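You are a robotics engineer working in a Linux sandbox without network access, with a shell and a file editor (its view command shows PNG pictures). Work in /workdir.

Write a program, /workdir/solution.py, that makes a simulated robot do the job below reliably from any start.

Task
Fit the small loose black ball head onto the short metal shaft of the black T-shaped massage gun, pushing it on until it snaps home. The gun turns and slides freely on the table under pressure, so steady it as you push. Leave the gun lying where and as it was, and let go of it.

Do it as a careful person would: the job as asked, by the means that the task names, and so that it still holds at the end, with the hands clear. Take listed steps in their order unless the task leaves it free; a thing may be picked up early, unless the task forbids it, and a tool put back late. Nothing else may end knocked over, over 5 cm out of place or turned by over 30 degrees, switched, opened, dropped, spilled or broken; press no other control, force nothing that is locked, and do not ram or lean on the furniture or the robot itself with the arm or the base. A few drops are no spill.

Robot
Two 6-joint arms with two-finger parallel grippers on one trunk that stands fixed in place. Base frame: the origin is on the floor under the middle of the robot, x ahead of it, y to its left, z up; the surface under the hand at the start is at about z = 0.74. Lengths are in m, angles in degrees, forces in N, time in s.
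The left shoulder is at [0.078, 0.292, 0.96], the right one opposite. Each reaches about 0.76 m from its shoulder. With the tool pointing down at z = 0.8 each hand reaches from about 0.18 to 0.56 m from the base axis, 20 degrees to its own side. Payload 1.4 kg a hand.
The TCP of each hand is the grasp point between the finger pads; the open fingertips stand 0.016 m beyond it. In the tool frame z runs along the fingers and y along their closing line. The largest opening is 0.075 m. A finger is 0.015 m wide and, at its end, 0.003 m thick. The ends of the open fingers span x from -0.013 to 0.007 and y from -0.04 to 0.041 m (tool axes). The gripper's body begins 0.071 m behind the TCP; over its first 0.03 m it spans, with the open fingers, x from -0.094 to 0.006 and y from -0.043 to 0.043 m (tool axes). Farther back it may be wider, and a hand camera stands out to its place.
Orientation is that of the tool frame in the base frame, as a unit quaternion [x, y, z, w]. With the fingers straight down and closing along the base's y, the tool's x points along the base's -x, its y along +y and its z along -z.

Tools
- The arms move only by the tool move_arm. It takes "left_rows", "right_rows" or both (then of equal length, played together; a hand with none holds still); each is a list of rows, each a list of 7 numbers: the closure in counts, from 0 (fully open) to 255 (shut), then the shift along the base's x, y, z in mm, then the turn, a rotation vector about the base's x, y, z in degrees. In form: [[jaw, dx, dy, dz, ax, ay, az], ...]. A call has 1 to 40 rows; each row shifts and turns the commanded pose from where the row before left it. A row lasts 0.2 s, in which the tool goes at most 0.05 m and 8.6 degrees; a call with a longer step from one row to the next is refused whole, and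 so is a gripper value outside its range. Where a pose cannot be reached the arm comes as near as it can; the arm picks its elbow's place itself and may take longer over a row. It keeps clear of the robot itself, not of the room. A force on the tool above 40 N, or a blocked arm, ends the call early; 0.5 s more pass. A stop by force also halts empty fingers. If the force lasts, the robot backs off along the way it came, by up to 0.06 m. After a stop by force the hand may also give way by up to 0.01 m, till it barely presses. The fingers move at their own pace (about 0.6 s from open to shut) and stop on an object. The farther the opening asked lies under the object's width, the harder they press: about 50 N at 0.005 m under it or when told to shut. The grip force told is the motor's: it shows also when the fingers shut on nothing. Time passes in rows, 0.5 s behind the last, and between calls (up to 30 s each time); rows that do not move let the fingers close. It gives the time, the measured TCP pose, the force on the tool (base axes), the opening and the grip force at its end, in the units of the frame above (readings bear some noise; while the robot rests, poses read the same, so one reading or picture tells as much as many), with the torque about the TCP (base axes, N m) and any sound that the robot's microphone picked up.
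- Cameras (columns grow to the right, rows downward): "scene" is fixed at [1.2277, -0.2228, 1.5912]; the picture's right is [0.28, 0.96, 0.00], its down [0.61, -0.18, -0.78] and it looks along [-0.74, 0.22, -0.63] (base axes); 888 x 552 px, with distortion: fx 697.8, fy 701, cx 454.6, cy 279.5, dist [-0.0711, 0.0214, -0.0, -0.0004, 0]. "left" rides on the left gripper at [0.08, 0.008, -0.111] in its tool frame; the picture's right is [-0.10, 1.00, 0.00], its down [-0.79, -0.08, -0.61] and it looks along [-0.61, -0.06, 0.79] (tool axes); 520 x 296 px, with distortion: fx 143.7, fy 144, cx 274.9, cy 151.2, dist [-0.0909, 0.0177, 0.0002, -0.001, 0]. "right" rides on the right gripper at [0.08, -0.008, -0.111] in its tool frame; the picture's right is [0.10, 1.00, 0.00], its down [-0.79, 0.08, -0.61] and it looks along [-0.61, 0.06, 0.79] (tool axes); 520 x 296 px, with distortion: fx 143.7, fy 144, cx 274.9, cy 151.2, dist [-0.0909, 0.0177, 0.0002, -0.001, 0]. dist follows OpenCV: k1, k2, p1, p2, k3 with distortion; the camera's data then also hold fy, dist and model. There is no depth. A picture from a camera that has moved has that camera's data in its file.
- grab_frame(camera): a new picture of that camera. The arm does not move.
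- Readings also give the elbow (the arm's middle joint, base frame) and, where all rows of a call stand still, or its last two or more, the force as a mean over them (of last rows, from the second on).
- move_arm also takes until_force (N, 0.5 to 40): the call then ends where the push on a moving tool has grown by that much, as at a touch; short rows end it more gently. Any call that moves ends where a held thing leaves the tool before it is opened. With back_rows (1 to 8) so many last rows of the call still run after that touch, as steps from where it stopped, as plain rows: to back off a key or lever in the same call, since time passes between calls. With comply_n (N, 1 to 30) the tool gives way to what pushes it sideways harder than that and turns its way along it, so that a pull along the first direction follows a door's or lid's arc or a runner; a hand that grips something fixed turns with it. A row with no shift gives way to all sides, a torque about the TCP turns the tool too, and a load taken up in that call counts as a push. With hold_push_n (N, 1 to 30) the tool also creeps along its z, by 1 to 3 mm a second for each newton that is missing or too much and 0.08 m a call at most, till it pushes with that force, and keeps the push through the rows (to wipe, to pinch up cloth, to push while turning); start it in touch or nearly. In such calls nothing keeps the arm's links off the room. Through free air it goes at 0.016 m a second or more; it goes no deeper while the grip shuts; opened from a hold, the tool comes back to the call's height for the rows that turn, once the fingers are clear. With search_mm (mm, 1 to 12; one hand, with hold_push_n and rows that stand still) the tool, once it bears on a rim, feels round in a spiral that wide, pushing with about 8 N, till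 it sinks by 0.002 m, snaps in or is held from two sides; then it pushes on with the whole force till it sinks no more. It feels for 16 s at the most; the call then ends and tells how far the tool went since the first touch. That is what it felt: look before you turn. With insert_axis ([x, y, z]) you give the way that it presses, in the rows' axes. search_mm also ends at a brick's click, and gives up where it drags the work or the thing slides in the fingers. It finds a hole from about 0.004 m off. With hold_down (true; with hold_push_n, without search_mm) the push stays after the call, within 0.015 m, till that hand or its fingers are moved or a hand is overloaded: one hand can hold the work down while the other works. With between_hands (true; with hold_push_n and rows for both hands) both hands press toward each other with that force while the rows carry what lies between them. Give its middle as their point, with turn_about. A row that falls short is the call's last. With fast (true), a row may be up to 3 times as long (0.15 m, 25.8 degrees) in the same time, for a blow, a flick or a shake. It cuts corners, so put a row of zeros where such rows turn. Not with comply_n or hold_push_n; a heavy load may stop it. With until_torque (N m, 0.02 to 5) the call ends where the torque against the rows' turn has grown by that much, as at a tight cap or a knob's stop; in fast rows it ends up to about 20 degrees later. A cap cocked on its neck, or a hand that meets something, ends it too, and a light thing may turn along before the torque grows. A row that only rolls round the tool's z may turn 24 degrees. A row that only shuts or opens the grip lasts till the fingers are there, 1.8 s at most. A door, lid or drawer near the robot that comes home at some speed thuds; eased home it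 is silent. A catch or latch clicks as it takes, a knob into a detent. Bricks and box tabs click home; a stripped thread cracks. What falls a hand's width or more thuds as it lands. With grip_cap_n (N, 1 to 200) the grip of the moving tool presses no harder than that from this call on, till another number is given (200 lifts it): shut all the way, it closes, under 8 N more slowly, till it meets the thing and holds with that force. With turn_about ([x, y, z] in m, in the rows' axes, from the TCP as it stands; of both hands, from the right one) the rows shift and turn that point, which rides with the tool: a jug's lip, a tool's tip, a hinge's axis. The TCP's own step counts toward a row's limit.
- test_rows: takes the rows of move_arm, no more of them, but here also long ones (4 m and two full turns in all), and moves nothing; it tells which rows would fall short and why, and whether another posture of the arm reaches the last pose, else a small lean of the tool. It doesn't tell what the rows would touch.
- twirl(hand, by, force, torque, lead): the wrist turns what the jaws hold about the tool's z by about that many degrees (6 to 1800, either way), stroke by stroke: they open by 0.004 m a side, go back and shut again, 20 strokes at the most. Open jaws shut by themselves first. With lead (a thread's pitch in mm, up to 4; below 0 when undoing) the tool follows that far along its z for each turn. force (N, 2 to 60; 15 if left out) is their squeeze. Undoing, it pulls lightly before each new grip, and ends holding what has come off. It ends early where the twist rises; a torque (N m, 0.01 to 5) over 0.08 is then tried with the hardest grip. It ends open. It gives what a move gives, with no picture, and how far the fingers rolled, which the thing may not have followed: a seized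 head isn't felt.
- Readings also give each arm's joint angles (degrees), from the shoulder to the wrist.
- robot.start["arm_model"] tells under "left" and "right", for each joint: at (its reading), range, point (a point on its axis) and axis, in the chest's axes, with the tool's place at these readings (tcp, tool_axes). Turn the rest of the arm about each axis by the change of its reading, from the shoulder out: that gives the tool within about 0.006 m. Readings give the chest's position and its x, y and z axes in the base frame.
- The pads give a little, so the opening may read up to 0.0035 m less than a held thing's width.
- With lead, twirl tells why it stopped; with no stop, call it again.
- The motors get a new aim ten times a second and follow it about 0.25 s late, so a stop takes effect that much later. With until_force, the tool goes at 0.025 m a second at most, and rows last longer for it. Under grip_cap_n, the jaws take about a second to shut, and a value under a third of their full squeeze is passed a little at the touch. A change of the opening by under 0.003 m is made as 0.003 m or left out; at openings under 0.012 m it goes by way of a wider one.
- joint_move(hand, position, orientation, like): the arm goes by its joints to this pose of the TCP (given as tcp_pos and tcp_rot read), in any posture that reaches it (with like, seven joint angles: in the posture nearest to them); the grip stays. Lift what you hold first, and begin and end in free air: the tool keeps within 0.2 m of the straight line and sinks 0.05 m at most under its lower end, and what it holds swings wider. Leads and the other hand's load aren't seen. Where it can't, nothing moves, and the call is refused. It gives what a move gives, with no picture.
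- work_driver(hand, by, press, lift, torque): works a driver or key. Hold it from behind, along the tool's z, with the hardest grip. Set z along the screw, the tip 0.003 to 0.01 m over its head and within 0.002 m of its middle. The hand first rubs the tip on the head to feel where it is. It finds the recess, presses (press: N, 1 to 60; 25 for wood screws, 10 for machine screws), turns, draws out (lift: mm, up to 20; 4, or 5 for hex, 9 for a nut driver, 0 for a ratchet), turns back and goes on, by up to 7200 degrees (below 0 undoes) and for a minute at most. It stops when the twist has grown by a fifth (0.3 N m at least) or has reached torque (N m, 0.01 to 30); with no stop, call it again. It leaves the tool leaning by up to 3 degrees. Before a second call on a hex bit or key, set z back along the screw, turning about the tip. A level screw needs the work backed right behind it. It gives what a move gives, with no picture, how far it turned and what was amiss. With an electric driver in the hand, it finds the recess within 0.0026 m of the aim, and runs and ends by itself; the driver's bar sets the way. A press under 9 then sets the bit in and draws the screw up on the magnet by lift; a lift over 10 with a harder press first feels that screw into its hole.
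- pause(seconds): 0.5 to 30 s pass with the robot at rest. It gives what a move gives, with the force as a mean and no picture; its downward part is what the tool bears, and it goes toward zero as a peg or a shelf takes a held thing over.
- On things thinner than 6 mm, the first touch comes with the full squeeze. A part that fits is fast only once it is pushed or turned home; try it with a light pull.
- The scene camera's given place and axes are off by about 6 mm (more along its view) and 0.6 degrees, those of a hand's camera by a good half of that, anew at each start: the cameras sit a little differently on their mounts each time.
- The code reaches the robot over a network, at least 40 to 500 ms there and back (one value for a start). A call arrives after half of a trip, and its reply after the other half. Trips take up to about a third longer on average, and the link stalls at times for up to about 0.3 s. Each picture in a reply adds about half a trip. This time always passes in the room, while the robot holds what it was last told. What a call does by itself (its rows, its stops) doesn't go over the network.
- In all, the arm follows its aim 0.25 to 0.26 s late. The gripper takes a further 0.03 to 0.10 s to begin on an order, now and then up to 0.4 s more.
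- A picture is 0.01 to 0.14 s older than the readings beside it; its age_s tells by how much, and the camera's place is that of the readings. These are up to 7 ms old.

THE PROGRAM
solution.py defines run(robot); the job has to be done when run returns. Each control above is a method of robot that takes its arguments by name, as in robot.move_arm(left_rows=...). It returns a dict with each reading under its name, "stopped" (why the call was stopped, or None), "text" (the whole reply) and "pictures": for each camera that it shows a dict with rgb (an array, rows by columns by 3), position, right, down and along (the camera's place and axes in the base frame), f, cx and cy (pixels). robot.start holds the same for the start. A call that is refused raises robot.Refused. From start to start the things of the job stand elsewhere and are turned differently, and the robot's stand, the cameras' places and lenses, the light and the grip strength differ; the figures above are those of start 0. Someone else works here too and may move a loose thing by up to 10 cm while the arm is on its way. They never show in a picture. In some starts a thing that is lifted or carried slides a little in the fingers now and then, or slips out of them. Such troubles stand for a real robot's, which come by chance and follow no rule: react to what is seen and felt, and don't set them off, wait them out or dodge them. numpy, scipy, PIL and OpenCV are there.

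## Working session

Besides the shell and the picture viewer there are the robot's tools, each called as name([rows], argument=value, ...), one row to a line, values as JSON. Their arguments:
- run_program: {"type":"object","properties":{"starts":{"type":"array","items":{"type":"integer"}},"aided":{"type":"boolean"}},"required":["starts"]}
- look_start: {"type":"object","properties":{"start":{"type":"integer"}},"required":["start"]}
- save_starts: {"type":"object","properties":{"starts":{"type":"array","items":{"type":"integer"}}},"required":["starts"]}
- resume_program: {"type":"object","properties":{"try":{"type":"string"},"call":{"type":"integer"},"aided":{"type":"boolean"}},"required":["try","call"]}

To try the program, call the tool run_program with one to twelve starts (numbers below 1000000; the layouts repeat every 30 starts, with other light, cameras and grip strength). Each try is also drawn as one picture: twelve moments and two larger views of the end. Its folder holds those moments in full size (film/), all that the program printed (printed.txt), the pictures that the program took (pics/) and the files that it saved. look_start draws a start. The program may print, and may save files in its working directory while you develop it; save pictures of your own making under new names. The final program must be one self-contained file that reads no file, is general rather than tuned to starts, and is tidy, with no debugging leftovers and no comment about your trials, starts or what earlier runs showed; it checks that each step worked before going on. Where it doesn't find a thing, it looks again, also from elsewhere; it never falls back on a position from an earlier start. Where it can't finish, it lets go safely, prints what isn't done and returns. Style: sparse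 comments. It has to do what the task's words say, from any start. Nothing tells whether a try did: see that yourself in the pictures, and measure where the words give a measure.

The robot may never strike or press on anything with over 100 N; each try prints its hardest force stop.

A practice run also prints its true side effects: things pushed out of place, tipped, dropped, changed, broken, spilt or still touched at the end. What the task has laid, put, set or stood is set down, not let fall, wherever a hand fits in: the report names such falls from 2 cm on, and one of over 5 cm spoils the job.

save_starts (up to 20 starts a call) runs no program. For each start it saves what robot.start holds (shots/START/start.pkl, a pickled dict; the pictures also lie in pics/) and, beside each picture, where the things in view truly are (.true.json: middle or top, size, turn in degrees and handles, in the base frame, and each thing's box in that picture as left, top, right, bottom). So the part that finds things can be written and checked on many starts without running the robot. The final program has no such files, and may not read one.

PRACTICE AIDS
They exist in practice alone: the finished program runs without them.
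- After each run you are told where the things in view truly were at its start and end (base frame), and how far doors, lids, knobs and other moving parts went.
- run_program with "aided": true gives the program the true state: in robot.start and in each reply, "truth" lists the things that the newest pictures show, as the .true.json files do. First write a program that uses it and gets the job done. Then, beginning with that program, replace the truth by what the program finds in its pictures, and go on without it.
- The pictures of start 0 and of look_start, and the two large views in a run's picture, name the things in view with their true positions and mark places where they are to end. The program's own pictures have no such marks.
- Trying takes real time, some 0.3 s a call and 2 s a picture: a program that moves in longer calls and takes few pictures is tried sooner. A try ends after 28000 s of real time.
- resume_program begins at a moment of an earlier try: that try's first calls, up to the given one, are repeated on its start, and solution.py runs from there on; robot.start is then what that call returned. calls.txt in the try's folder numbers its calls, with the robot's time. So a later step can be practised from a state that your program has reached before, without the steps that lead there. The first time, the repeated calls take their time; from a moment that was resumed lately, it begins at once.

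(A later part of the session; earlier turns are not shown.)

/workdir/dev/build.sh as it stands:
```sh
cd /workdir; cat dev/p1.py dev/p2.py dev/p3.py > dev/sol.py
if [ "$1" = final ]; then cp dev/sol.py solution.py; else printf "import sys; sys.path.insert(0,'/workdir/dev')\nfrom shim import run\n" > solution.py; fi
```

```bash
cd /workdir; cat dev/p3.py
```

```text
# ---------------------------------------------------------------- doing

SHUT = 255
# Small corrections spare the shoulder, whose friction is the greatest.
NIMBLE = np.array([1, 0, 1, 1, 1, 0.2])
# Forces up to these may be the joints' friction alone.
FRICTION = np.array([16, 16, 5.5])
# Ever firmer pushes on the ball: along the shaft, and down, without which it may sit on the shaft a little high.
PUSHES = ((3, 0), (4, 5), (7, 12), (7, 19), (7, 26))
PULL = (-3, -13)
# Where to aim beside the seat (y and z in mm) and how to tip the ball (about x and y in degrees), one attempt after another.
ATTEMPTS = [(0, 0, 0, 0), (0, 2.5, 0, 0), (2.5, 1, 0, 0), (-2.5, 1, 0, 0), (0, 1, 0, 13), (0, 1, 0, -13), (0, 1, 13, 0), (0, 1, -13, 0)]
# Places from which a hand can look at the table, y being to its own side.
LOOKOUTS = np.array([[0.3, 0.36, 1.0], [0.42, 0.12, 0.94], [0.34, -0.02, 0.92]])
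EVERY_CAMERA = (*HANDS, "scene")


def strides(hand, joints):
    """The shifts (mm) and turns (degrees) from each posture to the next."""
    positions, axes = forward(hand, joints)
    return np.c_[1000 * np.diff(positions, axis=0), rotvec(axes[1:] @ np.swapaxes(axes[:-1], 1, 2)) / DEG]


def straying(first, second):
    """How far any end of the gun differs between two poses."""
    return size((on(first, GUN_TIPS)[0] - on(second, GUN_TIPS)[0])[:, :2]).max()


class Arms:
    """Moves and looks, keeping the tracker up to date."""

    def __init__(self, robot):
        self.robot = robot
        self.tracker = Tracker(robot.start)
        self.aim = {hand: self.tracker.joints(hand) for hand in HANDS}
        self.jaw = {hand: 0 for hand in HANDS}
        self.holder, self.snapped = None, False
        pictures = robot.start["pictures"]
        for hand in HANDS:
            self.tracker.calibrate(hand, pictures[hand])
        for camera in ("scene", *HANDS):
            self.tracker.see(camera, pictures[camera])
        self.planner = Planner(self.tracker, self.tracker.clutter(pictures))

    @property
    def gun(self):
        return self.tracker.frame("gun")

    def listen(self, reply):
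        heard = str(reply.get("heard", ""))
        if "snap" in heard or "pop" in heard:
            self.snapped = heard.rfind("snap") > heard.rfind("pop")
        return reply

    def move(self, paths, step=0.03, still=0):
        """Play paths of joint postures, one for each hand named; False if the robot cut them short."""
        corners = {hand: np.vstack([self.aim[hand], path]) for hand, path in paths.items()}
        if not all(np.isfinite(path).all() for path in corners.values()):
            return False
        rows = {hand: [] for hand in paths}
        for leg in range(len(next(iter(corners.values()))) - 1):
            rough = [strides(hand, np.linspace(*path[leg:leg + 2], 11)) for hand, path in corners.items()]
            count = int(max(10 * max(size(steps[:, :3]).max() / 1000 / step, size(steps[:, 3:]).max() / 7) for steps in rough)) + 1
            for hand, path in corners.items():
                rows[hand] += strides(hand, np.linspace(*path[leg:leg + 2], count + 1)).tolist()
        rows = {hand + "_rows": [[self.jaw[hand], *row] for row in steps + [[0] * 6] * still] for hand, steps in rows.items()}
        for first in range(0, len(next(iter(rows.values()))), 40):
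            reply = self.listen(self.robot.move_arm(**{name: steps[first:first + 40] for name, steps in rows.items()}))
            self.tracker.follow(reply)
            short = [hand for hand in paths if reply["stopped"] or any(key.startswith(hand + " hand out of reach") for key in reply)]
            if short:
                self.aim.update({hand: self.tracker.joints(hand) if hand in short else corners[hand][-1] for hand in paths})
                return False
        self.aim.update({hand: path[-1] for hand, path in corners.items()})
        return True

    def set_jaw(self, hand, gap):
        self.jaw[hand] = int(SHUT * (1 - gap / OPEN))
        self.move({hand: self.aim[hand]})

    def shift(self, hand, offset):
        position, axes = forward(hand, self.aim[hand])
        for share in (1, 0.7, 0.4):
            joints = inverse(hand, position + share * offset, axes)
            if joint_margin(joints) > 0:
                return self.move({hand: joints}, 0.015)

    def play(self, moves):
        for hand, path in moves:
            if path is None or not self.move({hand: path[1:]}, 0.02 if hand == self.tracker.carrier else 0.035, 1):
                raise Trouble(f"the {hand} arm did not get through")

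    def travel(self, hand, position, axes, above):
        """Go to a place `above` a tool pose."""
        goal, target = (inverse(hand, position + offset, axes) for offset in (above, 0))
        other = self.tracker.joints(OTHER[hand])
        if not np.isfinite([goal, target]).all():
            raise Trouble(f"a place is out of the {hand} hand's reach")
        if self.holder:
            self.play([(hand, self.planner.way(hand, self.aim[hand], goal, other)[1])])
        else:
            self.play(self.planner.passage(hand, self.aim[hand], goal, self.planner.spheres(hand, np.array([goal, target])), other))

    def step_aside(self, hand, postures, guns):
        """Move a hand clear of these postures of the other arm and these poses of the gun."""
        centres, radii = self.planner.spheres(OTHER[hand], postures)
        taken = np.concatenate([centres, [on(gun, GUN_TIPS)[0] for gun in guns]], 1), np.r_[radii, [0.04] * len(GUN_TIPS)]
        self.play(self.planner.passage(OTHER[hand], postures[0], postures[0], taken, self.tracker.joints(hand))[:-1])

    def flex(self, hand, force):
        """By how much to aim the soft joints beyond where they are for the tool to push with this force."""
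        return jacobian(hand, self.tracker.joints(hand)).T @ force / STIFFNESS

    def miss(self, hand, point, target, axes):
        """How far a point of the tool is from its target, and by what angle the tool is off."""
        position, now = self.tracker.frame(hand)
        return target - position - now @ point, size(rotvec(axes @ now.T))

    def within(self, hand, point, target, axes, slack):
        """`slack` holds the tolerated offsets as rows, at right angles to one another."""
        offset, angle = self.miss(hand, point, target, axes)
        return size(slack @ offset / dot(slack, slack)) < 1 and angle < 3.5 * DEG

    def steer(self, hand, point, target, axes, slack, tries=8):
        """Bring a point of the tool to a target, correcting by the readings for sag and friction."""
        for again in range(tries):
            if hand != self.tracker.carrier and self.tracker.force[hand][2] > FRICTION[2]:
                self.tracker.touch_table(hand)
                self.move({hand: self.aim[hand] + self.flex(hand, self.tracker.force[hand] * UP)}, 0.012)
            offset, angle = self.miss(hand, point, target, axes)
            stuck = again and any(-np.sign(offset) * self.tracker.force[hand] > FRICTION)
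            if stuck or self.within(hand, point, target, axes, slack) or (self.snapped and hand == self.tracker.carrier):
                return
            joints = self.tracker.joints(hand)
            if size(offset) > 0.01 or angle > 3.5 * DEG:
                step = inverse(hand, *self.tracker.as_read(hand, target - axes @ point, axes)) - joints
            else:
                step = 0.85 * NIMBLE * (np.linalg.pinv(jacobian(hand, joints) * NIMBLE) @ offset)
            if not self.move({hand: self.aim[hand] + step}, 0.012):
                raise Trouble(f"the {hand} hand could not get where it had to be")

    def look(self, *cameras):
        """The best that any of these cameras can tell of the gun and of the ball."""
        reports = [self.tracker.see(camera, self.listen(self.robot.grab_frame(camera=camera))["pictures"][camera]) for camera in cameras]
        return {thing: max((report[thing] for report in reports), key=("hidden", "missing", "seen").index) for thing in LOOSE}

    def locate(self, thing):
        """Find a loose thing, if need be all over the table and from other places."""
        if self.look("scene")[thing] == "seen" or self.look(*HANDS)[thing] == "seen":
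            return
        self.tracker.known.discard(thing)
        for lookout, hand in product(LOOKOUTS, [hand for hand in HANDS if hand != self.holder]):
            with suppress(Trouble):
                self.travel(hand, lookout * [1, np.sign(ARM_BASE[hand][1]), 1], turn(np.pi) @ tilted(0, 0)[0], 0)
            if self.look("scene", hand)[thing] == "seen":
                return
        raise Trouble(f"the {thing} is nowhere to be seen")


class Job(Arms):
    def __init__(self, robot):
        super().__init__(robot)
        self.plan = None
        self.ball_rest = self.held_axes = None  # where the ball lay, and the tool's axes as it took it
        self.gun_rest = None

    def places(self):
        """Where the things that lie loose are."""
        tips = on(self.gun, GUN_TIPS)[0]
        return np.vstack([tips, self.tracker.frame("ball")[0]]) if not self.tracker.carrier else tips

    def close_in(self, hand, thing, point, grasp, slack):
        """Lower an open hand around a loose thing, looking on the way; False if something was moved meanwhile."""
        places = self.places()
        target, axes = grasp()
        self.travel(hand, target - axes @ point, axes, HOVER * UP)
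        for height, wide in ((HOVER, 8), (0.03, 4), (0, 1)):
            for again in range(8):
                if again or height < HOVER:
                    self.steer(hand, point, target + height * UP, axes, wide * slack[:, None] * axes.T)
                report = self.look(hand)
                if report["gun"] == "missing":
                    self.look("scene")
                lost = report[thing] == "missing" or (report[thing] == "hidden" and height == HOVER)
                if lost or size(self.places() - places).max() > 0.02:
                    self.shift(hand, (HOVER - height) * UP)
                    return False
                target, axes = grasp()
                if self.within(hand, point, target + height * UP, axes, 1.3 * wide * slack[:, None] * axes.T):
                    break
        return True

    def fetch_ball(self):
        for again in range(6):
            if again:
                self.locate("ball")
            self.plan = self.planner.plan()
            hand = self.plan["carrier"]
            if self.close_in(hand, "ball", BALL_IN_TOOL, lambda: (self.tracker.frame("ball")[0], self.plan["pick"]),
                             np.array([0.002, 0.0006, 0.002])):
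                self.ball_rest, self.held_axes = self.tracker.frame("ball")[0], self.tracker.frame(hand)[1]
                self.set_jaw(hand, 0)
                self.tracker.take_ball(hand)
                self.check_ball()
                self.shift(hand, HOVER * UP)
                self.check_ball()
                self.look(hand)
                return
        raise Trouble("the ball could not be picked up")

    def has_ball(self):
        return 0.02 < self.tracker.gap[self.tracker.carrier] < 0.033

    def check_ball(self):
        if not self.has_ball():
            raise Trouble("the ball is not in the fingers")

    def hold_gun(self):
        for _ in range(6):
            self.locate("gun")
            self.plan = self.planner.plan([self.tracker.carrier], self.held_axes)
            if self.grip_gun():
                return
        raise Trouble("the gun could not be gripped")

    def grip_gun(self):
        hand, (position, axes) = OTHER[self.plan["carrier"]], self.plan["hold"]
        if not self.close_in(hand, "gun", GUN_IN_TOOL, lambda: on(self.gun, position + axes @ GUN_IN_TOOL, axes),
                             np.array([0.0025, 0.0015, 0.0025])):
            return False
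        self.gun_rest = self.gun_rest or self.gun
        self.set_jaw(hand, 0)
        self.holder = hand
        self.tracker.gripped.add("gun")
        self.tracker.loosen(GUN, [0.0015, 0.0015, 0.0005, 0.005, 0.01, 0.03])
        self.check_gun()
        self.look(hand)
        return True

    def has_gun(self):
        return 0.03 < self.tracker.gap[self.holder] < 0.047

    def check_gun(self):
        if not self.has_gun():
            raise Trouble("the gun is not in the fingers")

    def slide_gun(self, place, slack):
        """Slide the gripped gun over the table to a pose."""
        hand = self.holder
        for _ in range(6):
            gun, (position, axes) = self.gun, self.tracker.frame(hand)
            if straying(gun, place) < slack:
                return
            grip = (position - gun[0]) @ gun[1], gun[1].T @ axes
            poses = [between(gun, place, share) for share in np.linspace(0, 1, 2 + int(straying(gun, place) / 0.02))]
            path = np.array([inverse(hand, *self.tracker.as_read(hand, *on(pose, *grip))) for pose in poses])
            if joint_margin(path).min() < 0:
                raise Trouble("the gun could not be slid that far")
            self.step_aside(OTHER[hand], path, poses)
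            arrived = self.move({hand: path[1:] + self.aim[hand] - path[0]}, 0.012, 1)
            self.tracker.carry_gun(hand, (position, axes))
            self.check_gun()
            self.look(hand, "scene")
            if not arrived:
                raise Trouble("the gun could not be slid")

    def bring_ball(self, offset, axes, slack, cameras):
        """Steer the ball to an offset from its seat until the cameras agree that it is there."""
        hand = self.tracker.carrier
        for _ in range(4):
            limits = np.array(slack)[:, None] * self.gun[1].T
            self.steer(hand, self.tracker.state[BALL], *on(self.gun, SEAT + offset, axes), limits, 5)
            self.check_ball()
            if not self.snapped:
                self.look(*cameras)
            if self.snapped or self.within(hand, self.tracker.state[BALL], *on(self.gun, SEAT + offset, axes), 1.4 * limits):
                return

    def press(self, rest, along, down):
        """From the postures `rest`, press the ball toward the gun and down while the holder bears against it."""
        shaft = self.gun[1][:, 0]
        loads = {self.tracker.carrier: -along * shaft - down * UP,
                 self.holder: 0.5 * along * shaft - (0.5 * abs(along) + 0.4 * max(down, -2 * down)) * UP}
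        self.move({hand: rest[hand] + self.flex(hand, load) for hand, load in loads.items()}, 0.008, 2)
        for hand in HANDS:
            self.tracker.loosen(POSE_ERROR[hand], [0.0007] * 3 + [0.005] * 3)
        self.tracker.loosen(GUN, [0.001, 0.001, 0.0005, 0.005, 0.01, 0.01])
        self.check_ball()

    def on_shaft(self):
        self.look(*HANDS)
        return size(self.tracker.ball_on_gun() - SEAT) < 0.0045

    def push_home(self):
        """Push ever harder till the ball snaps; if nothing is heard, it is fast only if it also withstands a pull."""
        rest = dict(self.aim)
        for along, down in (*PUSHES, PULL):
            self.press(rest, along, down)
            if self.snapped or (down and not self.on_shaft()):
                break
        else:
            self.snapped = True
        if self.snapped:
            self.press(rest, 0, 0)
        else:
            self.move({self.holder: rest[self.holder]}, 0.008)

    def fit_ball(self):
        hand = self.tracker.carrier
        target, axes = on(self.gun, SEAT, self.plan["fit"])
        self.travel(hand, target - axes @ BALL_IN_TOOL, axes, self.gun[1] @ APPROACH)
        self.check_ball()
        self.look(*EVERY_CAMERA)
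        self.bring_ball([0.02, 0, 0.022], self.plan["fit"], [0.005] * 3, [hand])
        for y, z, *tip in ATTEMPTS:
            aside, axes = np.array([0, y, z]) / 1000, rot(np.r_[tip, 0] * DEG) @ self.plan["fit"]
            if any(tip) and not self.planner.can_fit(hand, axes):
                continue
            self.bring_ball(aside + [0.01, 0, 0.002], axes, [0.003, 0.002, 0.0025], EVERY_CAMERA)
            self.bring_ball(aside + [0.001, 0, 0], axes, [0.0018, 0.001, 0.0018], HANDS)
            if not self.snapped:
                self.push_home()
            if self.snapped:
                return
            self.check_gun()
        raise Trouble("the ball did not snap home")

    def release_ball(self):
        hand = self.tracker.carrier
        self.set_jaw(hand, LOOSE_GAP)
        if self.snapped:
            self.tracker.seat_ball()
        else:
            self.tracker.lose_ball()
        away, closing = self.gun[1] @ APPROACH, self.tracker.frame(hand)[1][:, 1]
        self.shift(hand, away - (away @ closing) * closing)
        self.look(*HANDS)

    def release_gun(self):
        hand, self.holder = self.holder, None
        self.set_jaw(hand, OPEN - 0.01)
        self.tracker.gripped.discard("gun")
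        self.tracker.settle_gun(0.002)
        position, axes = self.tracker.read[hand]
        with suppress(Trouble):
            self.step_aside(OTHER[hand], inverse(hand, position + 0.04 * UP, axes)[None], [self.gun])
        self.shift(hand, HOVER * UP)

    def clear_hands(self):
        for hand in HANDS:
            with suppress(Trouble):
                self.step_aside(hand, self.tracker.joints(OTHER[hand])[None], [self.gun])

    def leave_gun(self):
        """Put the gun back as it lay, should it have left that pose, and let go of it."""
        for again in range(3):
            if self.holder or self.grip_gun():
                try:
                    self.slide_gun(self.gun_rest, 0.005)
                finally:
                    self.release_gun()
            self.clear_hands()
            self.locate("gun")
            if straying(self.gun, self.gun_rest) < 0.015:
                return
        raise Trouble("the gun does not lie as it did")

    def check_fit(self):
        if self.look(*EVERY_CAMERA)["ball"] == "missing" or not self.snapped:
            self.tracker.lose_ball()
            popped, self.snapped = not self.snapped, False
            self.locate("ball")
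            if popped or size(self.tracker.ball_on_gun() - SEAT) > 0.015:
                raise Trouble("the ball came off again")

    def work(self):
        """Do whatever is still left to do."""
        if not self.snapped:
            if not self.tracker.carrier:
                if self.holder:
                    self.leave_gun()
                for thing in set(LOOSE) - self.tracker.known:
                    self.locate(thing)
                self.fetch_ball()
            if not self.holder:
                self.hold_gun()
            if self.plan["place"]:
                self.slide_gun(self.plan["place"], 0.012)
            self.fit_ball()
        if self.tracker.carrier:
            self.release_ball()
        self.leave_gun()
        self.check_fit()

    def back_off(self):
        """After trouble: note what has left the fingers and lift the hands that hold nothing down."""
        carrier = self.tracker.carrier
        if carrier and not self.has_ball():
            self.release_ball()
        if self.holder and not self.has_gun():
            self.release_gun()
        for hand in HANDS:
            if hand != self.holder and not (self.snapped and hand == self.tracker.carrier):
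                if hand != self.tracker.carrier:
                    self.set_jaw(hand, OPEN)
                self.shift(hand, max(TABLE + 0.08 - self.tracker.read[hand][0][2], 0) * UP)

    def put_ball_back(self):
        hand = self.tracker.carrier
        point = self.tracker.state[BALL].copy()
        self.travel(hand, self.ball_rest - self.held_axes @ point, self.held_axes, HOVER * UP)
        self.steer(hand, point, self.ball_rest, self.held_axes, 0.002 * np.eye(3))
        self.release_ball()

    def give_up(self):
        if self.tracker.carrier and self.snapped:
            self.release_ball()
        if self.holder:
            with suppress(Trouble):
                self.leave_gun()
        if self.tracker.carrier:
            self.put_ball_back()
        self.clear_hands()


def run(robot):
    job, troubles = Job(robot), (Trouble, robot.Refused)
    for _ in range(4):
        try:
            return job.work()
        except troubles as trouble:
            reason = trouble
            with suppress(*troubles):
                job.back_off()
    with suppress(*troubles):
        job.give_up()
    print(f"Not done: {'the gun is not back in place' if job.snapped else 'the ball head is not fitted'} ({reason}).")
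```

```bash
cd /workdir; bash dev/build.sh final; wc -l solution.py; cat dev/sum.py; cat dev/replay.py; cat dev/t9.py dev/t10.py dev/t11.py; ls runs | tail -20
```

```text
1258 solution.py
import sys,glob,re,numpy as np,os
def vec(s,key):
    m=re.search(key+r'\[([^\]]*)\]',s); return np.array(m.group(1).split(),float) if m else None
np.set_printoptions(precision=1,suppress=True)
for pat in sys.argv[1:]:
  for d in sorted(glob.glob(f'/workdir/runs/{pat}*'),key=lambda d:(d.split('_')[0],int(d.split('start')[-1]))):
    if not os.path.exists(d+'/log.txt'): continue
    L=open(d+'/log.txt').read().split('\n'); plans=[l for l in L if l.startswith('# plan')]
    o=os.path.basename(d)[9:]+' '+(re.sub(r' pick \S+| \S+s$','',re.sub(r'\s+',' ',plans[-1][7:])).replace('carrier ','').replace('hold ','') if plans else '')+f' np{len(plans)}'
    i=[k for k,l in enumerate(L) if re.match(r'# bring_ball \[ *1\. ',l)]
    if i:
        l=[l for l in L[:i[0]] if l.startswith('L')][-1]
        if vec(l,'true') is not None: o+=f" err{vec(l,'est')-vec(l,'true')} "+re.search(r'tilt\S*',l).group(0)
    sn=[k for k,l in enumerate(L) if 'snap' in l and '!!' in l]
    o+=f" tries{len(i)} "+('SNAP@'+[l for l in L[:sn[0]] if l.startswith('#')][-1][2:].replace('bring_ball','b')[:11] if sn else 'NOSNAP')
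    G=[np.array(eval(l[5:])) for l in L if l.startswith('GUNS')]
    if G and len(G[0]):
        G=G[0]; k=[k for k,l in enumerate(L) if l.startswith('# close_in') and ' gun' in l]
        grip=[int(l.split()[0]) for l in L[k[0]:] if re.match(r' +\d+ ',l) and 29<float(re.findall(r' g([\d.]+)',l)[0])<48 and not re.search(r'[lr]\d\d+ p',l)] if k else []
        j=np.flatnonzero(G[:,0]<grip[0]) if grip else [0]; ref=G[j[max(len(j)-4,0)]]
        dd=lambda a,b:f'{np.hypot(*(a-b)[1:3])*1000:.0f}mm/{((a-b)[3]+180)%360-180:.0f}'
        o+=f" dist {dd(ref,G[0])} gun {dd(G[-1],ref)} top{G[:,4].max()*1000-782:.0f}"
    e=[l for l in L if l.startswith('END')]; z=[l[6:] for l in L if l.startswith('BALLZ')]
    o+=' '+(e[0].replace('array','')[4:] if e else 'NOEND')+(' HOME' if z and eval(z[0])[0]<=.746 and sn else '')
    print(re.sub(r' +',' ',o).replace('[ ','['))
    for l in L:
        if l.startswith('## ') and 'trouble in' in l and l.split()[3] in('fetch_ball','hold_gun','fit_ball','leave_gun','release_ball','give_up','back_off','locate') or ('!!' in l and 'snap' not in l) or 'Error' in l: print('     ',l[:14],l[l.find('!!'):][:230] if '!!' in l else l[14:200])
"""replay.py [-v] RUNGLOB... : feed recorded events to the tracker in p1.py"""
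import sys,pickle,glob,time,os,numpy as np
os.environ['OMP_NUM_THREADS']='1'
exec(open(os.environ.get('P1','/workdir/dev/p1.py')).read())
np.set_printoptions(precision=1,suppress=True,linewidth=250,sign=' ')
_fit=Tracker.fit
def fit(s,*a):
    r=_fit(s,*a); s.fits=getattr(s,'fits',[])+[r]; return r
Tracker.fit=fit
V='-v' in sys.argv; N=[int(a[2:]) for a in sys.argv if a.startswith('-n')]
for d in [d for p in sys.argv[1:] if p[0]!='-' for d in sorted(glob.glob(f'/workdir/runs/{p}'))]:
    st,EV=pickle.load(open(d+'/events.pkl','rb')); k=Tracker(st); E=[]; t0=time.time(); miss=0; ns=0; Q=[]
    for name,a,T,n,g in EV:
        if N and n>N[0]: break
        if name=='follow' and n==0: continue
        if name in('see','follow'): k.gripped=set(g)
        k.fits=[]; r=getattr(k,name)(*a); k.last=([f[2:] for f in k.fits if f[0] is k.state]+[(0,{})])[0]
        if name=='see' and 'gun' in k.last[1]: Q.append((k.last[1]['gun'][0]/k.last[1]['gun'][1],k.last[0]))
        if name=='see' and 'massage gun' in T and 'ball head' in T:
            gn,b=T['massage gun'],T['ball head']; G=turn(gn['yaw']*DEG); t=np.array(gn['centre'])+G@[.046,.047,.001]
            true=(np.array(b['centre'])-t)@G*1000; e=k.ball_on_gun()*1000-true; f=k.frame('gun'); ns+=1
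            miss+=sum(v=='missing' for v in r.values())
            if k.carrier==a[0] and size(true-[28,0,0])<30 and 'gun' in g: E.append(e)
            if V: print(f"{n:3d} {a[0][:5]:5s} {r['gun'][0]}{r['ball'][0]} c{k.last[0]:.0f}",' '.join(f'{t[0]}{v[0]*100:.0f}/{v[1]*100:.0f}' for t,v in k.last[1].items()),f'true{true} err{e} dg{(f[0]-t)*1000}{np.degrees(rotvec(f[1]@G.T))[2]:.1f}')
    E=np.array(E).reshape(-1,3)
    print(os.path.basename(d),f'n{len(E)} missing{miss}',*(['mean',E.mean(0),'max',abs(E).max(0)] if len(E) else []),f'{(time.time()-t0)/ns:.2f}s gun{len(Q)}/{ns} share{np.mean(Q,0)[0]:.2f} clash{np.mean(Q,0)[1]:.1f}')
import sys,pickle,glob,os,numpy as np
os.environ['OMP_NUM_THREADS']='1'
exec(open('/workdir/dev/p1.py').read())
_fit=Tracker.fit
def fit(s,*a):
    r=_fit(s,*a); s.fits=getattr(s,'fits',[])+[r]; return r
Tracker.fit=fit
out=[]
for d in [d for p in sys.argv[2:] for d in sorted(glob.glob(f'runs/{p}/events.pkl'))]:
    st,EV=pickle.load(open(d,'rb')); k=Tracker(st)
    for name,a,T,n,g in EV:
        if n>75: break
        if name=='follow' and n==0 or not hasattr(k,name): continue
        if name in('see','follow'): k.gripped=set(g)
        k.fits=[]; getattr(k,name)(*a)
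        l=([f[3] for f in k.fits if f[0] is k.state]+[{}])[0]
        if name=='see' and a[0] in HANDS and l.get('gun',(0,))[0]>.4:
            h=a[0]; out.append((d[5:-11],h,n,k.joints(h),k.state[POSE_ERROR[h]].copy(),np.sqrt(np.diag(k.cov))[POSE_ERROR[h]],h==k.carrier,'gun' in g and h!=k.carrier))
pickle.dump(out,open(sys.argv[1],'wb'))
import sys,pickle,numpy as np
exec(open('/workdir/dev/p1.py').read())
np.set_printoptions(precision=1,suppress=True,linewidth=250,sign=' ',floatmode='fixed')
D=pickle.load(open('/tmp/e1.pkl','rb'))+pickle.load(open('/tmp/e2.pkl','rb'))
last={}
for r,h,n,q,e,sd,c,g in sorted(D,key=lambda x:x[:3]):
    if g: continue
    if (r,h) in last and abs(q-last[r,h]).max()<.35: continue
    last[r,h]=q; A=turn(q[0]); print(r[2:],h[0],f'{n:2d}',(q/DEG).round().astype(int),'rot',e[3:]@A/DEG,'pos',e[:3]@A*1000,'sd',sd[3:]/DEG)
import sys,pickle,numpy as np
exec(open('/workdir/dev/p1.py').read())
from scipy.optimize import minimize
np.set_printoptions(precision=2,suppress=True,linewidth=250,sign=' ',floatmode='fixed')
D=sum((pickle.load(open(f,'rb')) for f in sys.argv[1:]),[])
last={}; G={}
for r,h,n,q,e,sd,c,g in sorted(D,key=lambda x:x[:3]):
    if g or (r,h,n) in(('035_start0','right',2),('031_start18','left',24),('030_start15','left',12)): continue
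    if (r,h) in last and abs(q-last[r,h]).max()<.3: G[r][-1][2]=(G[r][-1][2]+e)/2 if n-G[r][-1][4]<8 else G[r][-1][2]; continue
    last[r,h]=q; G.setdefault(r,[]).append([h,q,e,sd,n])
def J6(h,q): return np.vstack([jacobian(h,q),chain(h,q)[3].T])
def build(L):
    y=np.concatenate([l[2] for l in L]); n=len(L); A=np.zeros((6*n,12)); B=np.zeros((6*n,6*n)); C=np.zeros((6*n,3)); M=np.zeros((6*n,4)); 
    for i,(h,q,e,sd,_) in enumerate(L):
        J=J6(h,q); s=slice(6*i,6*i+6); k=6*(h=='right'); A[s,k:k+6]=J; B[s,s]=J; p=forward(h,q)[0]-[.45,.05,0]
        C[6*i,0]=C[6*i+1,1]=1; C[s,2]=[-p[1],p[0],0,0,0,1]
        cen,rad=arm_spheres(h,q,.07); P=chain(h,q)[2]; Dr=chain(h,q)[3]; com=cen[20]
        for j,jj in enumerate((1,2,3,4)): M[s,j]=J[:,jj]*np.cross(com-P[jj],-UP)@Dr[jj] if False else J[:,jj]*(np.cross(com-P[jj],-UP)@Dr[jj])
    return y,A,B,C,M,np.concatenate([np.r_[.001,.001,.001,l[3][3:]*.8] for l in L])
S=[build(L) for L in G.values()]
def cov(x,s):
    y,A,B,C,M,sd=s; v=np.exp(x[:12])*DEG
    return (A*np.tile(v[:6],2)**2)@A.T+(B*np.tile(v[6:],len(y)//6)**2)@B.T+(C*np.array([.003,.003,.5*DEG])**2)@C.T+np.diag(sd**2)
def nll(x):
    t=0
    for s in S:
        K=cov(x,s); r=s[0]-s[4]@x[12:]*DEG; t+=r@np.linalg.solve(K,r)+np.linalg.slogdet(K)[1]
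    return t/2
r=minimize(nll,np.r_[np.zeros(6),-np.ones(6),np.zeros(4)],method='L-BFGS-B'); x=r.x
print(r.fun,'offset sd',np.exp(x[:6]),'play sd',np.exp(x[6:12]),'flex deg/m',x[12:])
R=[]
for s in S:
    K=cov(x,s); y=s[0]-s[4]@x[12:]*DEG
    for i in range(1,len(y)//6):
        a=slice(0,6*i); b=slice(6*i,6*i+6)
        if abs(s[1][a].any(0)&s[1][b].any(0)).any(): R.append(np.r_[y[b]-K[b,a]@np.linalg.solve(K[a,a],y[a]),s[0][b]]*np.tile([1000]*3+[1/DEG]*3,2))
print(np.sqrt(np.mean(np.square(R),0)),len(R))
031_start22
031_start26
031_start4
031_start7
031_start8
032_start15
033_start15
034_start0
034_start15
034_start8
035_start0
035_start15
035_start8
036_start32
036_start35
036_start36
036_start38
036_start39
036_start41
037_start41
```

run_program(starts=[2])

```text
start 2: the program ran to its end; ended at 369 s after 409 calls; force stops 0; side effects: none; picture: runs/038_start2/film.png
truly, at the start (base frame, m): massage gun middle [0.345, 0.221, 0.76], turned 11.0 degrees; ball head middle [0.37, -0.01, 0.755], turned -90.0 degrees; flat side panel middle [0.615, 0.319, 0.74], its own corners [[0.509, 0.377, 0.74], [0.507, 0.265, 0.74], [0.722, 0.261, 0.74], [0.724, 0.373, 0.74]], 100% lying open; mate cup middle [0.558, -0.167, 0.788], turned -90.0 degrees; inner tier steel tube middle [0.567, 0.602, 0.951], turned -164.0 degrees; panel sleeve middle [0.566, 0.606, 0.951], turned -164.0 degrees; inner tier side panel middle [0.566, 0.606, 0.85], its own corners [[0.55, 0.66, 0.758], [0.582, 0.552, 0.758], [0.582, 0.552, 0.942], [0.55, 0.66, 0.942]], 5% lying open; flat side panel middle [0.676, 0.311, 0.741], its own corners [[0.572, 0.373, 0.741], [0.565, 0.262, 0.741], [0.78, 0.248, 0.74], [0.787, 0.36, 0.74]], 100% lying open; flask cup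 middle [0.558, -0.265, 0.972], turned -70.0 degrees; phone middle [0.647, -0.02, 0.79], turned -130.0 degrees; vacuum flask middle [0.558, -0.265, 0.857], turned -70.0 degrees; panel sleeve middle [0.566, 0.606, 0.748], turned -164.0 degrees
truly, at the end (base frame, m): massage gun middle [0.348, 0.218, 0.76], turned 10.0 degrees; ball head middle [0.41, 0.286, 0.754], turned -42.0 degrees; flat side panel middle [0.615, 0.319, 0.74], its own corners [[0.509, 0.377, 0.74], [0.507, 0.265, 0.74], [0.722, 0.261, 0.74], [0.724, 0.373, 0.74]], 100% lying open; flat side panel middle [0.676, 0.311, 0.741], its own corners [[0.572, 0.373, 0.741], [0.565, 0.262, 0.741], [0.78, 0.248, 0.74], [0.787, 0.36, 0.74]], 100% lying open; inner tier side panel middle [0.566, 0.606, 0.85], its own corners [[0.55, 0.66, 0.758], [0.582, 0.552, 0.758], [0.582, 0.552, 0.942], [0.55, 0.66, 0.942]], 5% lying open; inner tier steel tube middle [0.567, 0.602, 0.951], turned -164.0 degrees; panel sleeve middle [0.566, 0.606, 0.951], turned -164.0 degrees; panel sleeve middle [0.566, 0.606, 0.748], turned -164.0 degrees; phone middle [0.647, -0.02, 0.79], turned -130.0 degrees; loose steel tube middle [0.729, 0.103, 0.745], turned -90.0 degrees; mate cup middle [0.558, -0.167, 0.788], turned -90.0 degrees; loose steel tube middle [0.741, 0.078, 0.745], turned -92.0 degrees
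truly, parts that move: carton lid turns from 0 (shut) to 170 (open) degrees: -0 at the start, -0 to -0 on the way, -0 at the end
```

```bash
cd /workdir; cat runs/038_start2/printed.txt; head -c 5000 runs/038_start2/calls.txt
```

```text
1 6.9 s move_arm
2 10.1 s move_arm
3 10.2 s grab_frame
4 11.2 s move_arm
5 11.4 s grab_frame
6 12.9 s move_arm
7 13.0 s grab_frame
8 14.5 s move_arm
9 14.6 s grab_frame
10 16.1 s move_arm
11 17.7 s move_arm
12 17.8 s grab_frame
13 18.1 s grab_frame
14 23.0 s move_arm
15 27.6 s move_arm
16 27.8 s grab_frame
17 29.1 s move_arm
18 29.2 s grab_frame
19 30.7 s move_arm
20 30.9 s grab_frame
21 32.1 s move_arm
22 32.2 s grab_frame
23 34.2 s move_arm
24 34.3 s grab_frame
25 34.7 s grab_frame
26 35.1 s grab_frame
27 36.7 s move_arm
28 36.8 s grab_frame
29 38.0 s move_arm
30 38.2 s grab_frame
31 38.6 s grab_frame
32 38.9 s grab_frame
33 39.9 s move_arm
34 40.7 s move_arm
35 40.9 s grab_frame
36 41.2 s grab_frame
37 41.5 s grab_frame
38 42.4 s move_arm
39 43.3 s move_arm
40 44.1 s move_arm
41 44.9 s move_arm
42 45.8 s move_arm
43 46.0 s grab_frame
44 46.3 s grab_frame
45 48.3 s move_arm
46 49.9 s move_arm
47 50.0 s grab_frame
48 50.4 s grab_frame
49 52.6 s move_arm
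50 52.7 s grab_frame
51 53.0 s grab_frame
52 55.1 s move_arm
53 55.2 s grab_frame
54 55.5 s grab_frame
55 57.5 s move_arm
56 57.6 s grab_frame
57 57.9 s grab_frame
58 62.7 s move_arm
59 62.9 s grab_frame
60 63.2 s grab_frame
61 66.9 s move_arm
62 68.0 s move_arm
63 68.8 s move_arm
64 69.6 s move_arm
65 69.8 s grab_frame
66 70.1 s grab_frame
67 70.4 s grab_frame
68 71.3 s move_arm
69 72.2 s move_arm
70 72.3 s grab_frame
71 72.6 s grab_frame
72 74.6 s move_arm
73 76.2 s move_arm
74 76.3 s grab_frame
75 76.7 s grab_frame
76 78.9 s move_arm
77 79.0 s grab_frame
78 79.3 s grab_frame
79 81.3 s move_arm
80 81.4 s grab_frame
81 81.7 s grab_frame
82 83.7 s move_arm
83 83.8 s grab_frame
84 84.2 s grab_frame
85 88.6 s move_arm
86 88.7 s grab_frame
87 89.0 s grab_frame
88 92.8 s move_arm
89 94.1 s move_arm
90 94.9 s move_arm
91 95.7 s move_arm
92 95.8 s grab_frame
93 96.3 s grab_frame
94 96.6 s grab_frame
95 97.5 s move_arm
96 98.4 s move_arm
97 98.5 s grab_frame
98 98.8 s grab_frame
99 99.8 s move_arm
100 100.6 s move_arm
101 100.7 s grab_frame
102 101.0 s grab_frame
103 102.0 s move_arm
104 102.9 s move_arm
105 103.0 s grab_frame
106 103.4 s grab_frame
107 105.4 s move_arm
108 107.0 s move_arm
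109 107.1 s grab_frame
110 107.4 s grab_frame
111 109.6 s move_arm
112 109.7 s grab_frame
113 110.1 s grab_frame
114 112.0 s move_arm
115 112.2 s grab_frame
116 112.5 s grab_frame
117 114.5 s move_arm
118 114.6 s grab_frame
119 115.0 s grab_frame
120 119.4 s move_arm
121 119.5 s grab_frame
122 119.8 s grab_frame
123 123.7 s move_arm
124 124.9 s move_arm
125 125.7 s move_arm
126 126.5 s move_arm
127 126.7 s grab_frame
128 127.1 s grab_frame
129 127.5 s grab_frame
130 128.5 s move_arm
131 129.3 s move_arm
132 129.4 s grab_frame
133 129.9 s grab_frame
134 131.9 s move_arm
135 133.6 s move_arm
136 133.7 s grab_frame
137 134.1 s grab_frame
138 136.3 s move_arm
139 136.4 s grab_frame
140 136.8 s grab_frame
141 138.8 s move_arm
142 138.9 s grab_frame
143 139.2 s grab_frame
144 141.3 s move_arm
145 141.4 s grab_frame
146 141.7 s grab_frame
147 146.1 s move_arm
148 146.2 s grab_frame
149 146.6 s grab_frame
150 150.4 s move_arm
151 151.6 s move_arm
152 152.4 s move_arm
153 152.5 s grab_frame
154 152.9 s grab_frame
155 153.2 s grab_frame
156 154.2 s move_arm
157 154.3 s grab_frame
158 154.7 s grab_frame
159 155.0 s grab_frame
160 156.1 s move_arm
161 156.9 s move_arm
162 157.7 s move_arm
163 158.6 s move_arm
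164 159.4 s move_arm
165 159.5 s grab_frame
166 159.9 s grab_frame
167 160.9 s move_arm
168 161.8 s move_arm
169 162.6 s move_arm
170 163.4 s move_arm
171 164.2 s move_arm
172 164.3 s grab_frame
173 164.7 s grab_frame
174 165.7 s move_arm
175 166.5 s move_arm
176 166.6 s grab_frame
177 167.0 s grab_frame
178 168.1 s move_arm
179 168.9 s move_arm
180 169.7 s move_arm
181 170.6 s move_arm
182 171.4 s move_arm
183 171.5 s grab_frame
184 171.9 s grab_frame
185 173.7 s move_arm
186 175.3 s move_arm
187 175.4 s grab_frame
188 175.8 s grab_frame
189 178.1 s move_arm
190 178.2 s grab_frame
191 178.5 s grab_frame
192 180.6 s move_arm
193 180.7 s grab_frame
194 181.2 s grab_frame
195 183.2 s move_arm
196 183.3 s grab_frame
197 183.7 s grab_frame
198 187.6 s move_arm
199 187.7 s grab_frame
200 188.1 s grab_frame
201 192.0 s move_arm
202 193.6 s move_arm
203 194.5 s move_arm
204 195.3 s move_arm
205 196.1 s move_arm
206 196.2 s grab_frame
207 196.6 s grab_frame
208 196.9 s grab_frame
209 197.9 s move_arm
210 198.7 s move_arm
211 199.8 s move_arm
212 200.6 s move_arm
213 201.4 s move_arm
214 201.5 s grab_frame
215 201.9 s grab_frame
216 202.2 s grab_frame
217 203.2 s move_arm
218 204.0 s move_arm
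219 204.1 s grab_frame
220 204.4 s grab_frame
221 204.7 s grab_frame
222 205.6 s move_arm
223 206.5 s move_arm
224 207.3 s move_arm
225 208.1 s move_arm
226 209.0 s move_arm
227 209.1 s grab_frame
228 209.5 s grab_frame
229 210.5 s move_arm
230 211.3 s move_arm
231 212.2 s move_arm
232 213.0 s move_arm
233 213.1 s grab_frame
234 213.5 s grab_frame
235 214.5 s move_arm
236 214.6 s grab_frame
237 214.9 s gr
```

View /workdir/runs/038_start2/film.png

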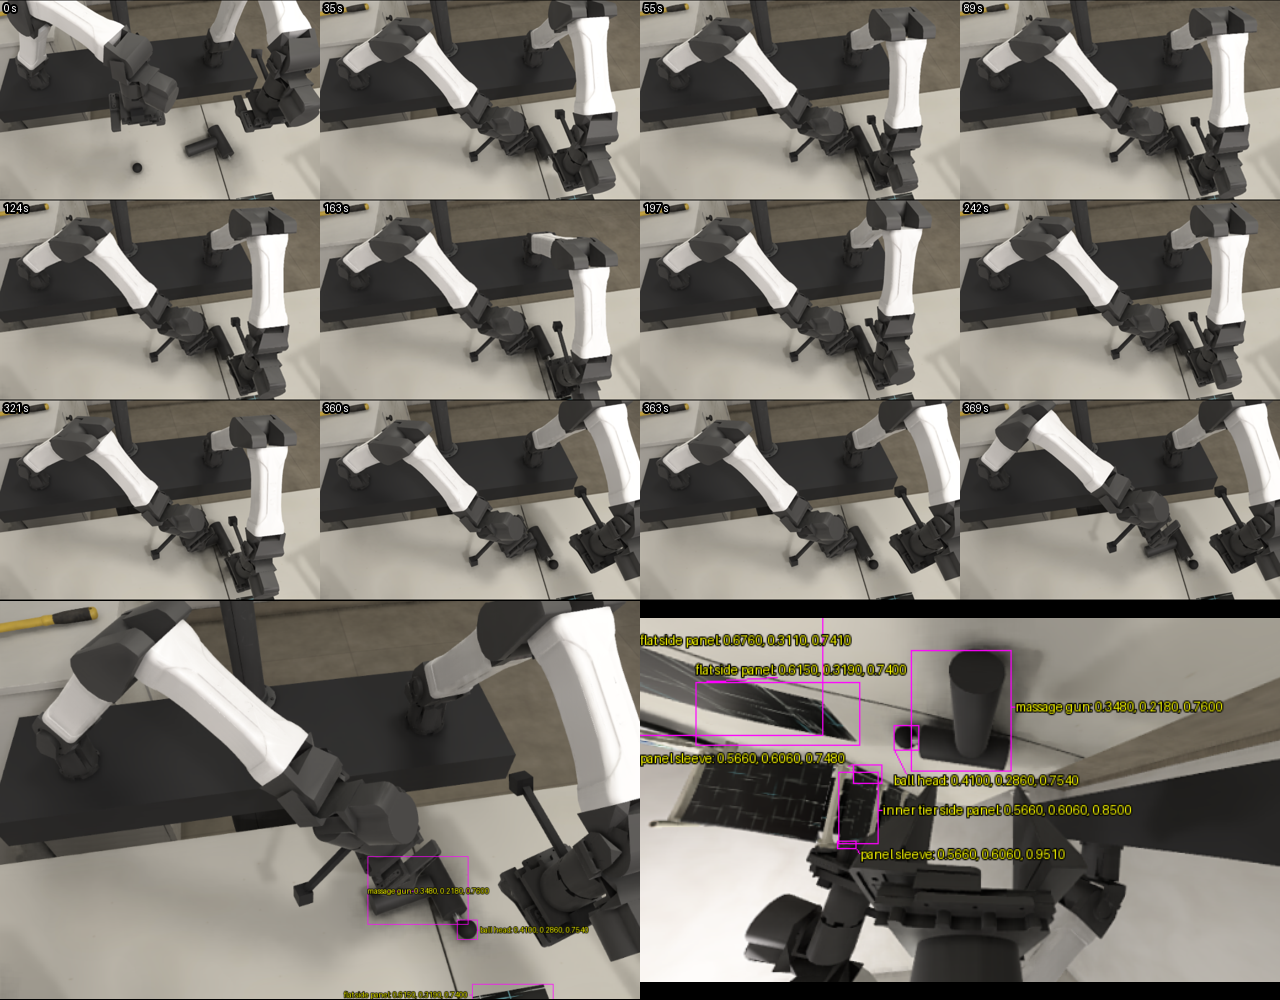

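```bash
cd /workdir; for r in 030_start15 031_start22 031_start26 031_start4 031_start7 031_start8 031_start18; do echo == $r; grep -n -A14 '^# release_ball' runs/$r/log.txt | grep -o 'true\[[^]]*\] t[a-z]*[0-9./]*' | uniq | head -4; grep -B6 '^# release_ball' runs/$r/log.txt | grep -o 'true\[[^]]*\] t[a-z]*[0-9./]*' | tail -2; grep -c snap runs/$r/log.txt; done; cat dev/xq.py; cut -c1-200 runs/037_start41/log.txt | head -70
```

```text
== 030_start15
0
== 031_start22
0
== 031_start26
1
== 031_start4
0
== 031_start7
0
== 031_start8
0
== 031_start18
0
import sys,numpy as np
sys.path.insert(0,'/workdir/dev')
from sol import *
np.set_printoptions(precision=1,suppress=True,linewidth=250,sign=' ')
class X:
    def __init__(s,robot,hand): s.r=robot; s.h=hand; s.T={}; s.heard=''; s.f=open('log.txt','w',buffering=1); s.note(robot.start)
    def note(s,r):
        s.last=r
        for t in r.get('truth') or []: s.T[t['name']]=t
        g,b=s.T['massage gun'],s.T['ball head']; s.G=turn(g['yaw']*DEG); s.rel=(np.array(b['centre'])-g['centre'])@s.G*1000-[46,47,1]
        s.heard+=r.get('heard') or ''; s.tilt=b['tilt']
        s.line=f"{s.rel} t{b['tilt']}/{g['tilt']} yaw{b['yaw']-g['yaw']} z{b['foot_top_z']} F{np.array(r.get(s.h+'_wrist_force',[0,0,0]))@s.G} {r.get('heard') or ''}"
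    def go(s,d=(0,0,0),a=(0,0,0),n=1,say=True):
        row=[255,*(s.G@np.array(d)/n),*(s.G@np.array(a)/n)]
        s.note(s.r.move_arm(**{s.h+'_rows':[row]*n},turn_about=[0,0,-.005]))
        if say: print(np.array(d,float),np.array(a,float),s.line,file=s.f)
    def hold(s,t,tol=.9,k=6):
        for _ in range(k):
            e=np.array(t)-s.rel
            if abs(e).max()<tol or s.heard: break
            s.go(np.clip(.8*e,-4,4))
[28.7  0.6 -1. ] t5/1 yaw-140.0 z[0.744, 0.777] F[-5.1  4.   1.5] 
[-0.2 -0.5 -0.8] [ 0.  0.  0.] [28.7  0.6 -1. ] t5/1 yaw-140.0 z[0.744, 0.777] F[-2.7  3.2  1.2] 
[-0.2 -0.5 -0.8] [ 0.  0.  0.] [28.7  0.6 -1. ] t5/1 yaw-140.0 z[0.743, 0.777] F[-3.4  4.8  1.2] 
[-0.2 -0.5 -0.8] [ 0.  0.  0.] [29.6 -1.2 -1. ] t5/1 yaw-140.0 z[0.743, 0.777] F[ 0.4  0.8  0.6] 
[-0.9  1.  -0.8] [ 0.  0.  0.] [29.6 -1.2 -1. ] t5/1 yaw-140.0 z[0.743, 0.776] F[ 0.6  0.6  1.4] 
[-0.9  1.  -0.8] [ 0.  0.  0.] [28.7  0.6 -3. ] t5/1 yaw-140.0 z[0.741, 0.775] F[ 0.8 -0.4 -0.1] 
[-0.2 -0.5  0.8] [ 0.  0.  0.] [28.7  0.6 -3. ] t5/1 yaw-140.0 z[0.741, 0.775] F[ 1.2  0.   0.8] 
[ 0.  0.  0.] [ 2.  0.  0.] [27.8  0.1 -2. ] t4/1 yaw-139.0 z[0.743, 0.776] F[-5.6  8.4  2.5] 
[ 0.  0.  0.] [ 1.  0.  0.] [ 28.7   0.6   0. ] t3/1 yaw-139.0 z[0.745, 0.777] F[-1.   3.5  3.1] snap
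```

```bash
cd /workdir; for r in 030_start15 031_start22 031_start4 031_start7 031_start8 031_start18; do echo == $r; grep -E '^#|^L|true' runs/$r/log.txt | grep -A40 '^# press' | cut -c1-400 | grep -oE '^# [a-z_]+|true\[[^]]*\] t[a-z]*[0-9./]*' | uniq | tail -9 | tr '\n' ' '; echo; done; python3 - <<'E'
import pickle
st,EV=pickle.load(open('/workdir/runs/036_start41/events.pkl','rb'))
print(EV[-1][2]['ball head']); print(EV[-1][2]['massage gun'])
E
```

```text
== 030_start15
true[29.7 -0.6  2. ] t2 true[29.7 -0.6  2. ] tilt2/1 # press true[28.9 -0.1  2. ] t2 # let_go true[28.9 -0.1  1. ] t1 true[28.9 -0.1  1. ] tilt1/1 true[28.9 -0.1  1. ] t1 true[28.9 -0.1  1. ] tilt1/1 
== 031_start22

== 031_start4
# press true[28.1 -0.1  2. ] t4 # let_go true[28.1 -0.1  1. ] t1 true[28.1 -0.1  1. ] tilt1/1 true[ 28.6   0.7   1. ] tilt1/1 true[ 28.6   0.7   1. ] t1 true[ 27.8   0.5   1. ] t1 true[ 27.8   0.5   1. ] tilt1/1 
== 031_start7

== 031_start8

== 031_start18
# press true[ 24.7   3.9  10. ] t3 # let_go true[31.2 -1.7 -8. ] t47 true[29.  -2.3 -8. ] t47 true[29.  -2.3 -8. ] tilt47/0 true[29.8 -1.6 -7. ] t47 true[28.2 -0.4 -7. ] t47 true[28.2 -0.4 -7. ] tilt47/1 
{'name': 'ball head', 'centre': [0.455, 0.268, 0.761], 'size': [0.03, 0.03, 0.03], 'yaw': -76.0, 'tilt': 1, 'foot_top_z': [0.746, 0.776]}
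{'name': 'massage gun', 'centre': [0.468, 0.181, 0.76], 'size': [0.118, 0.136, 0.042], 'yaw': 66.0, 'tilt': 1, 'foot_top_z': [0.737, 0.782]}
```

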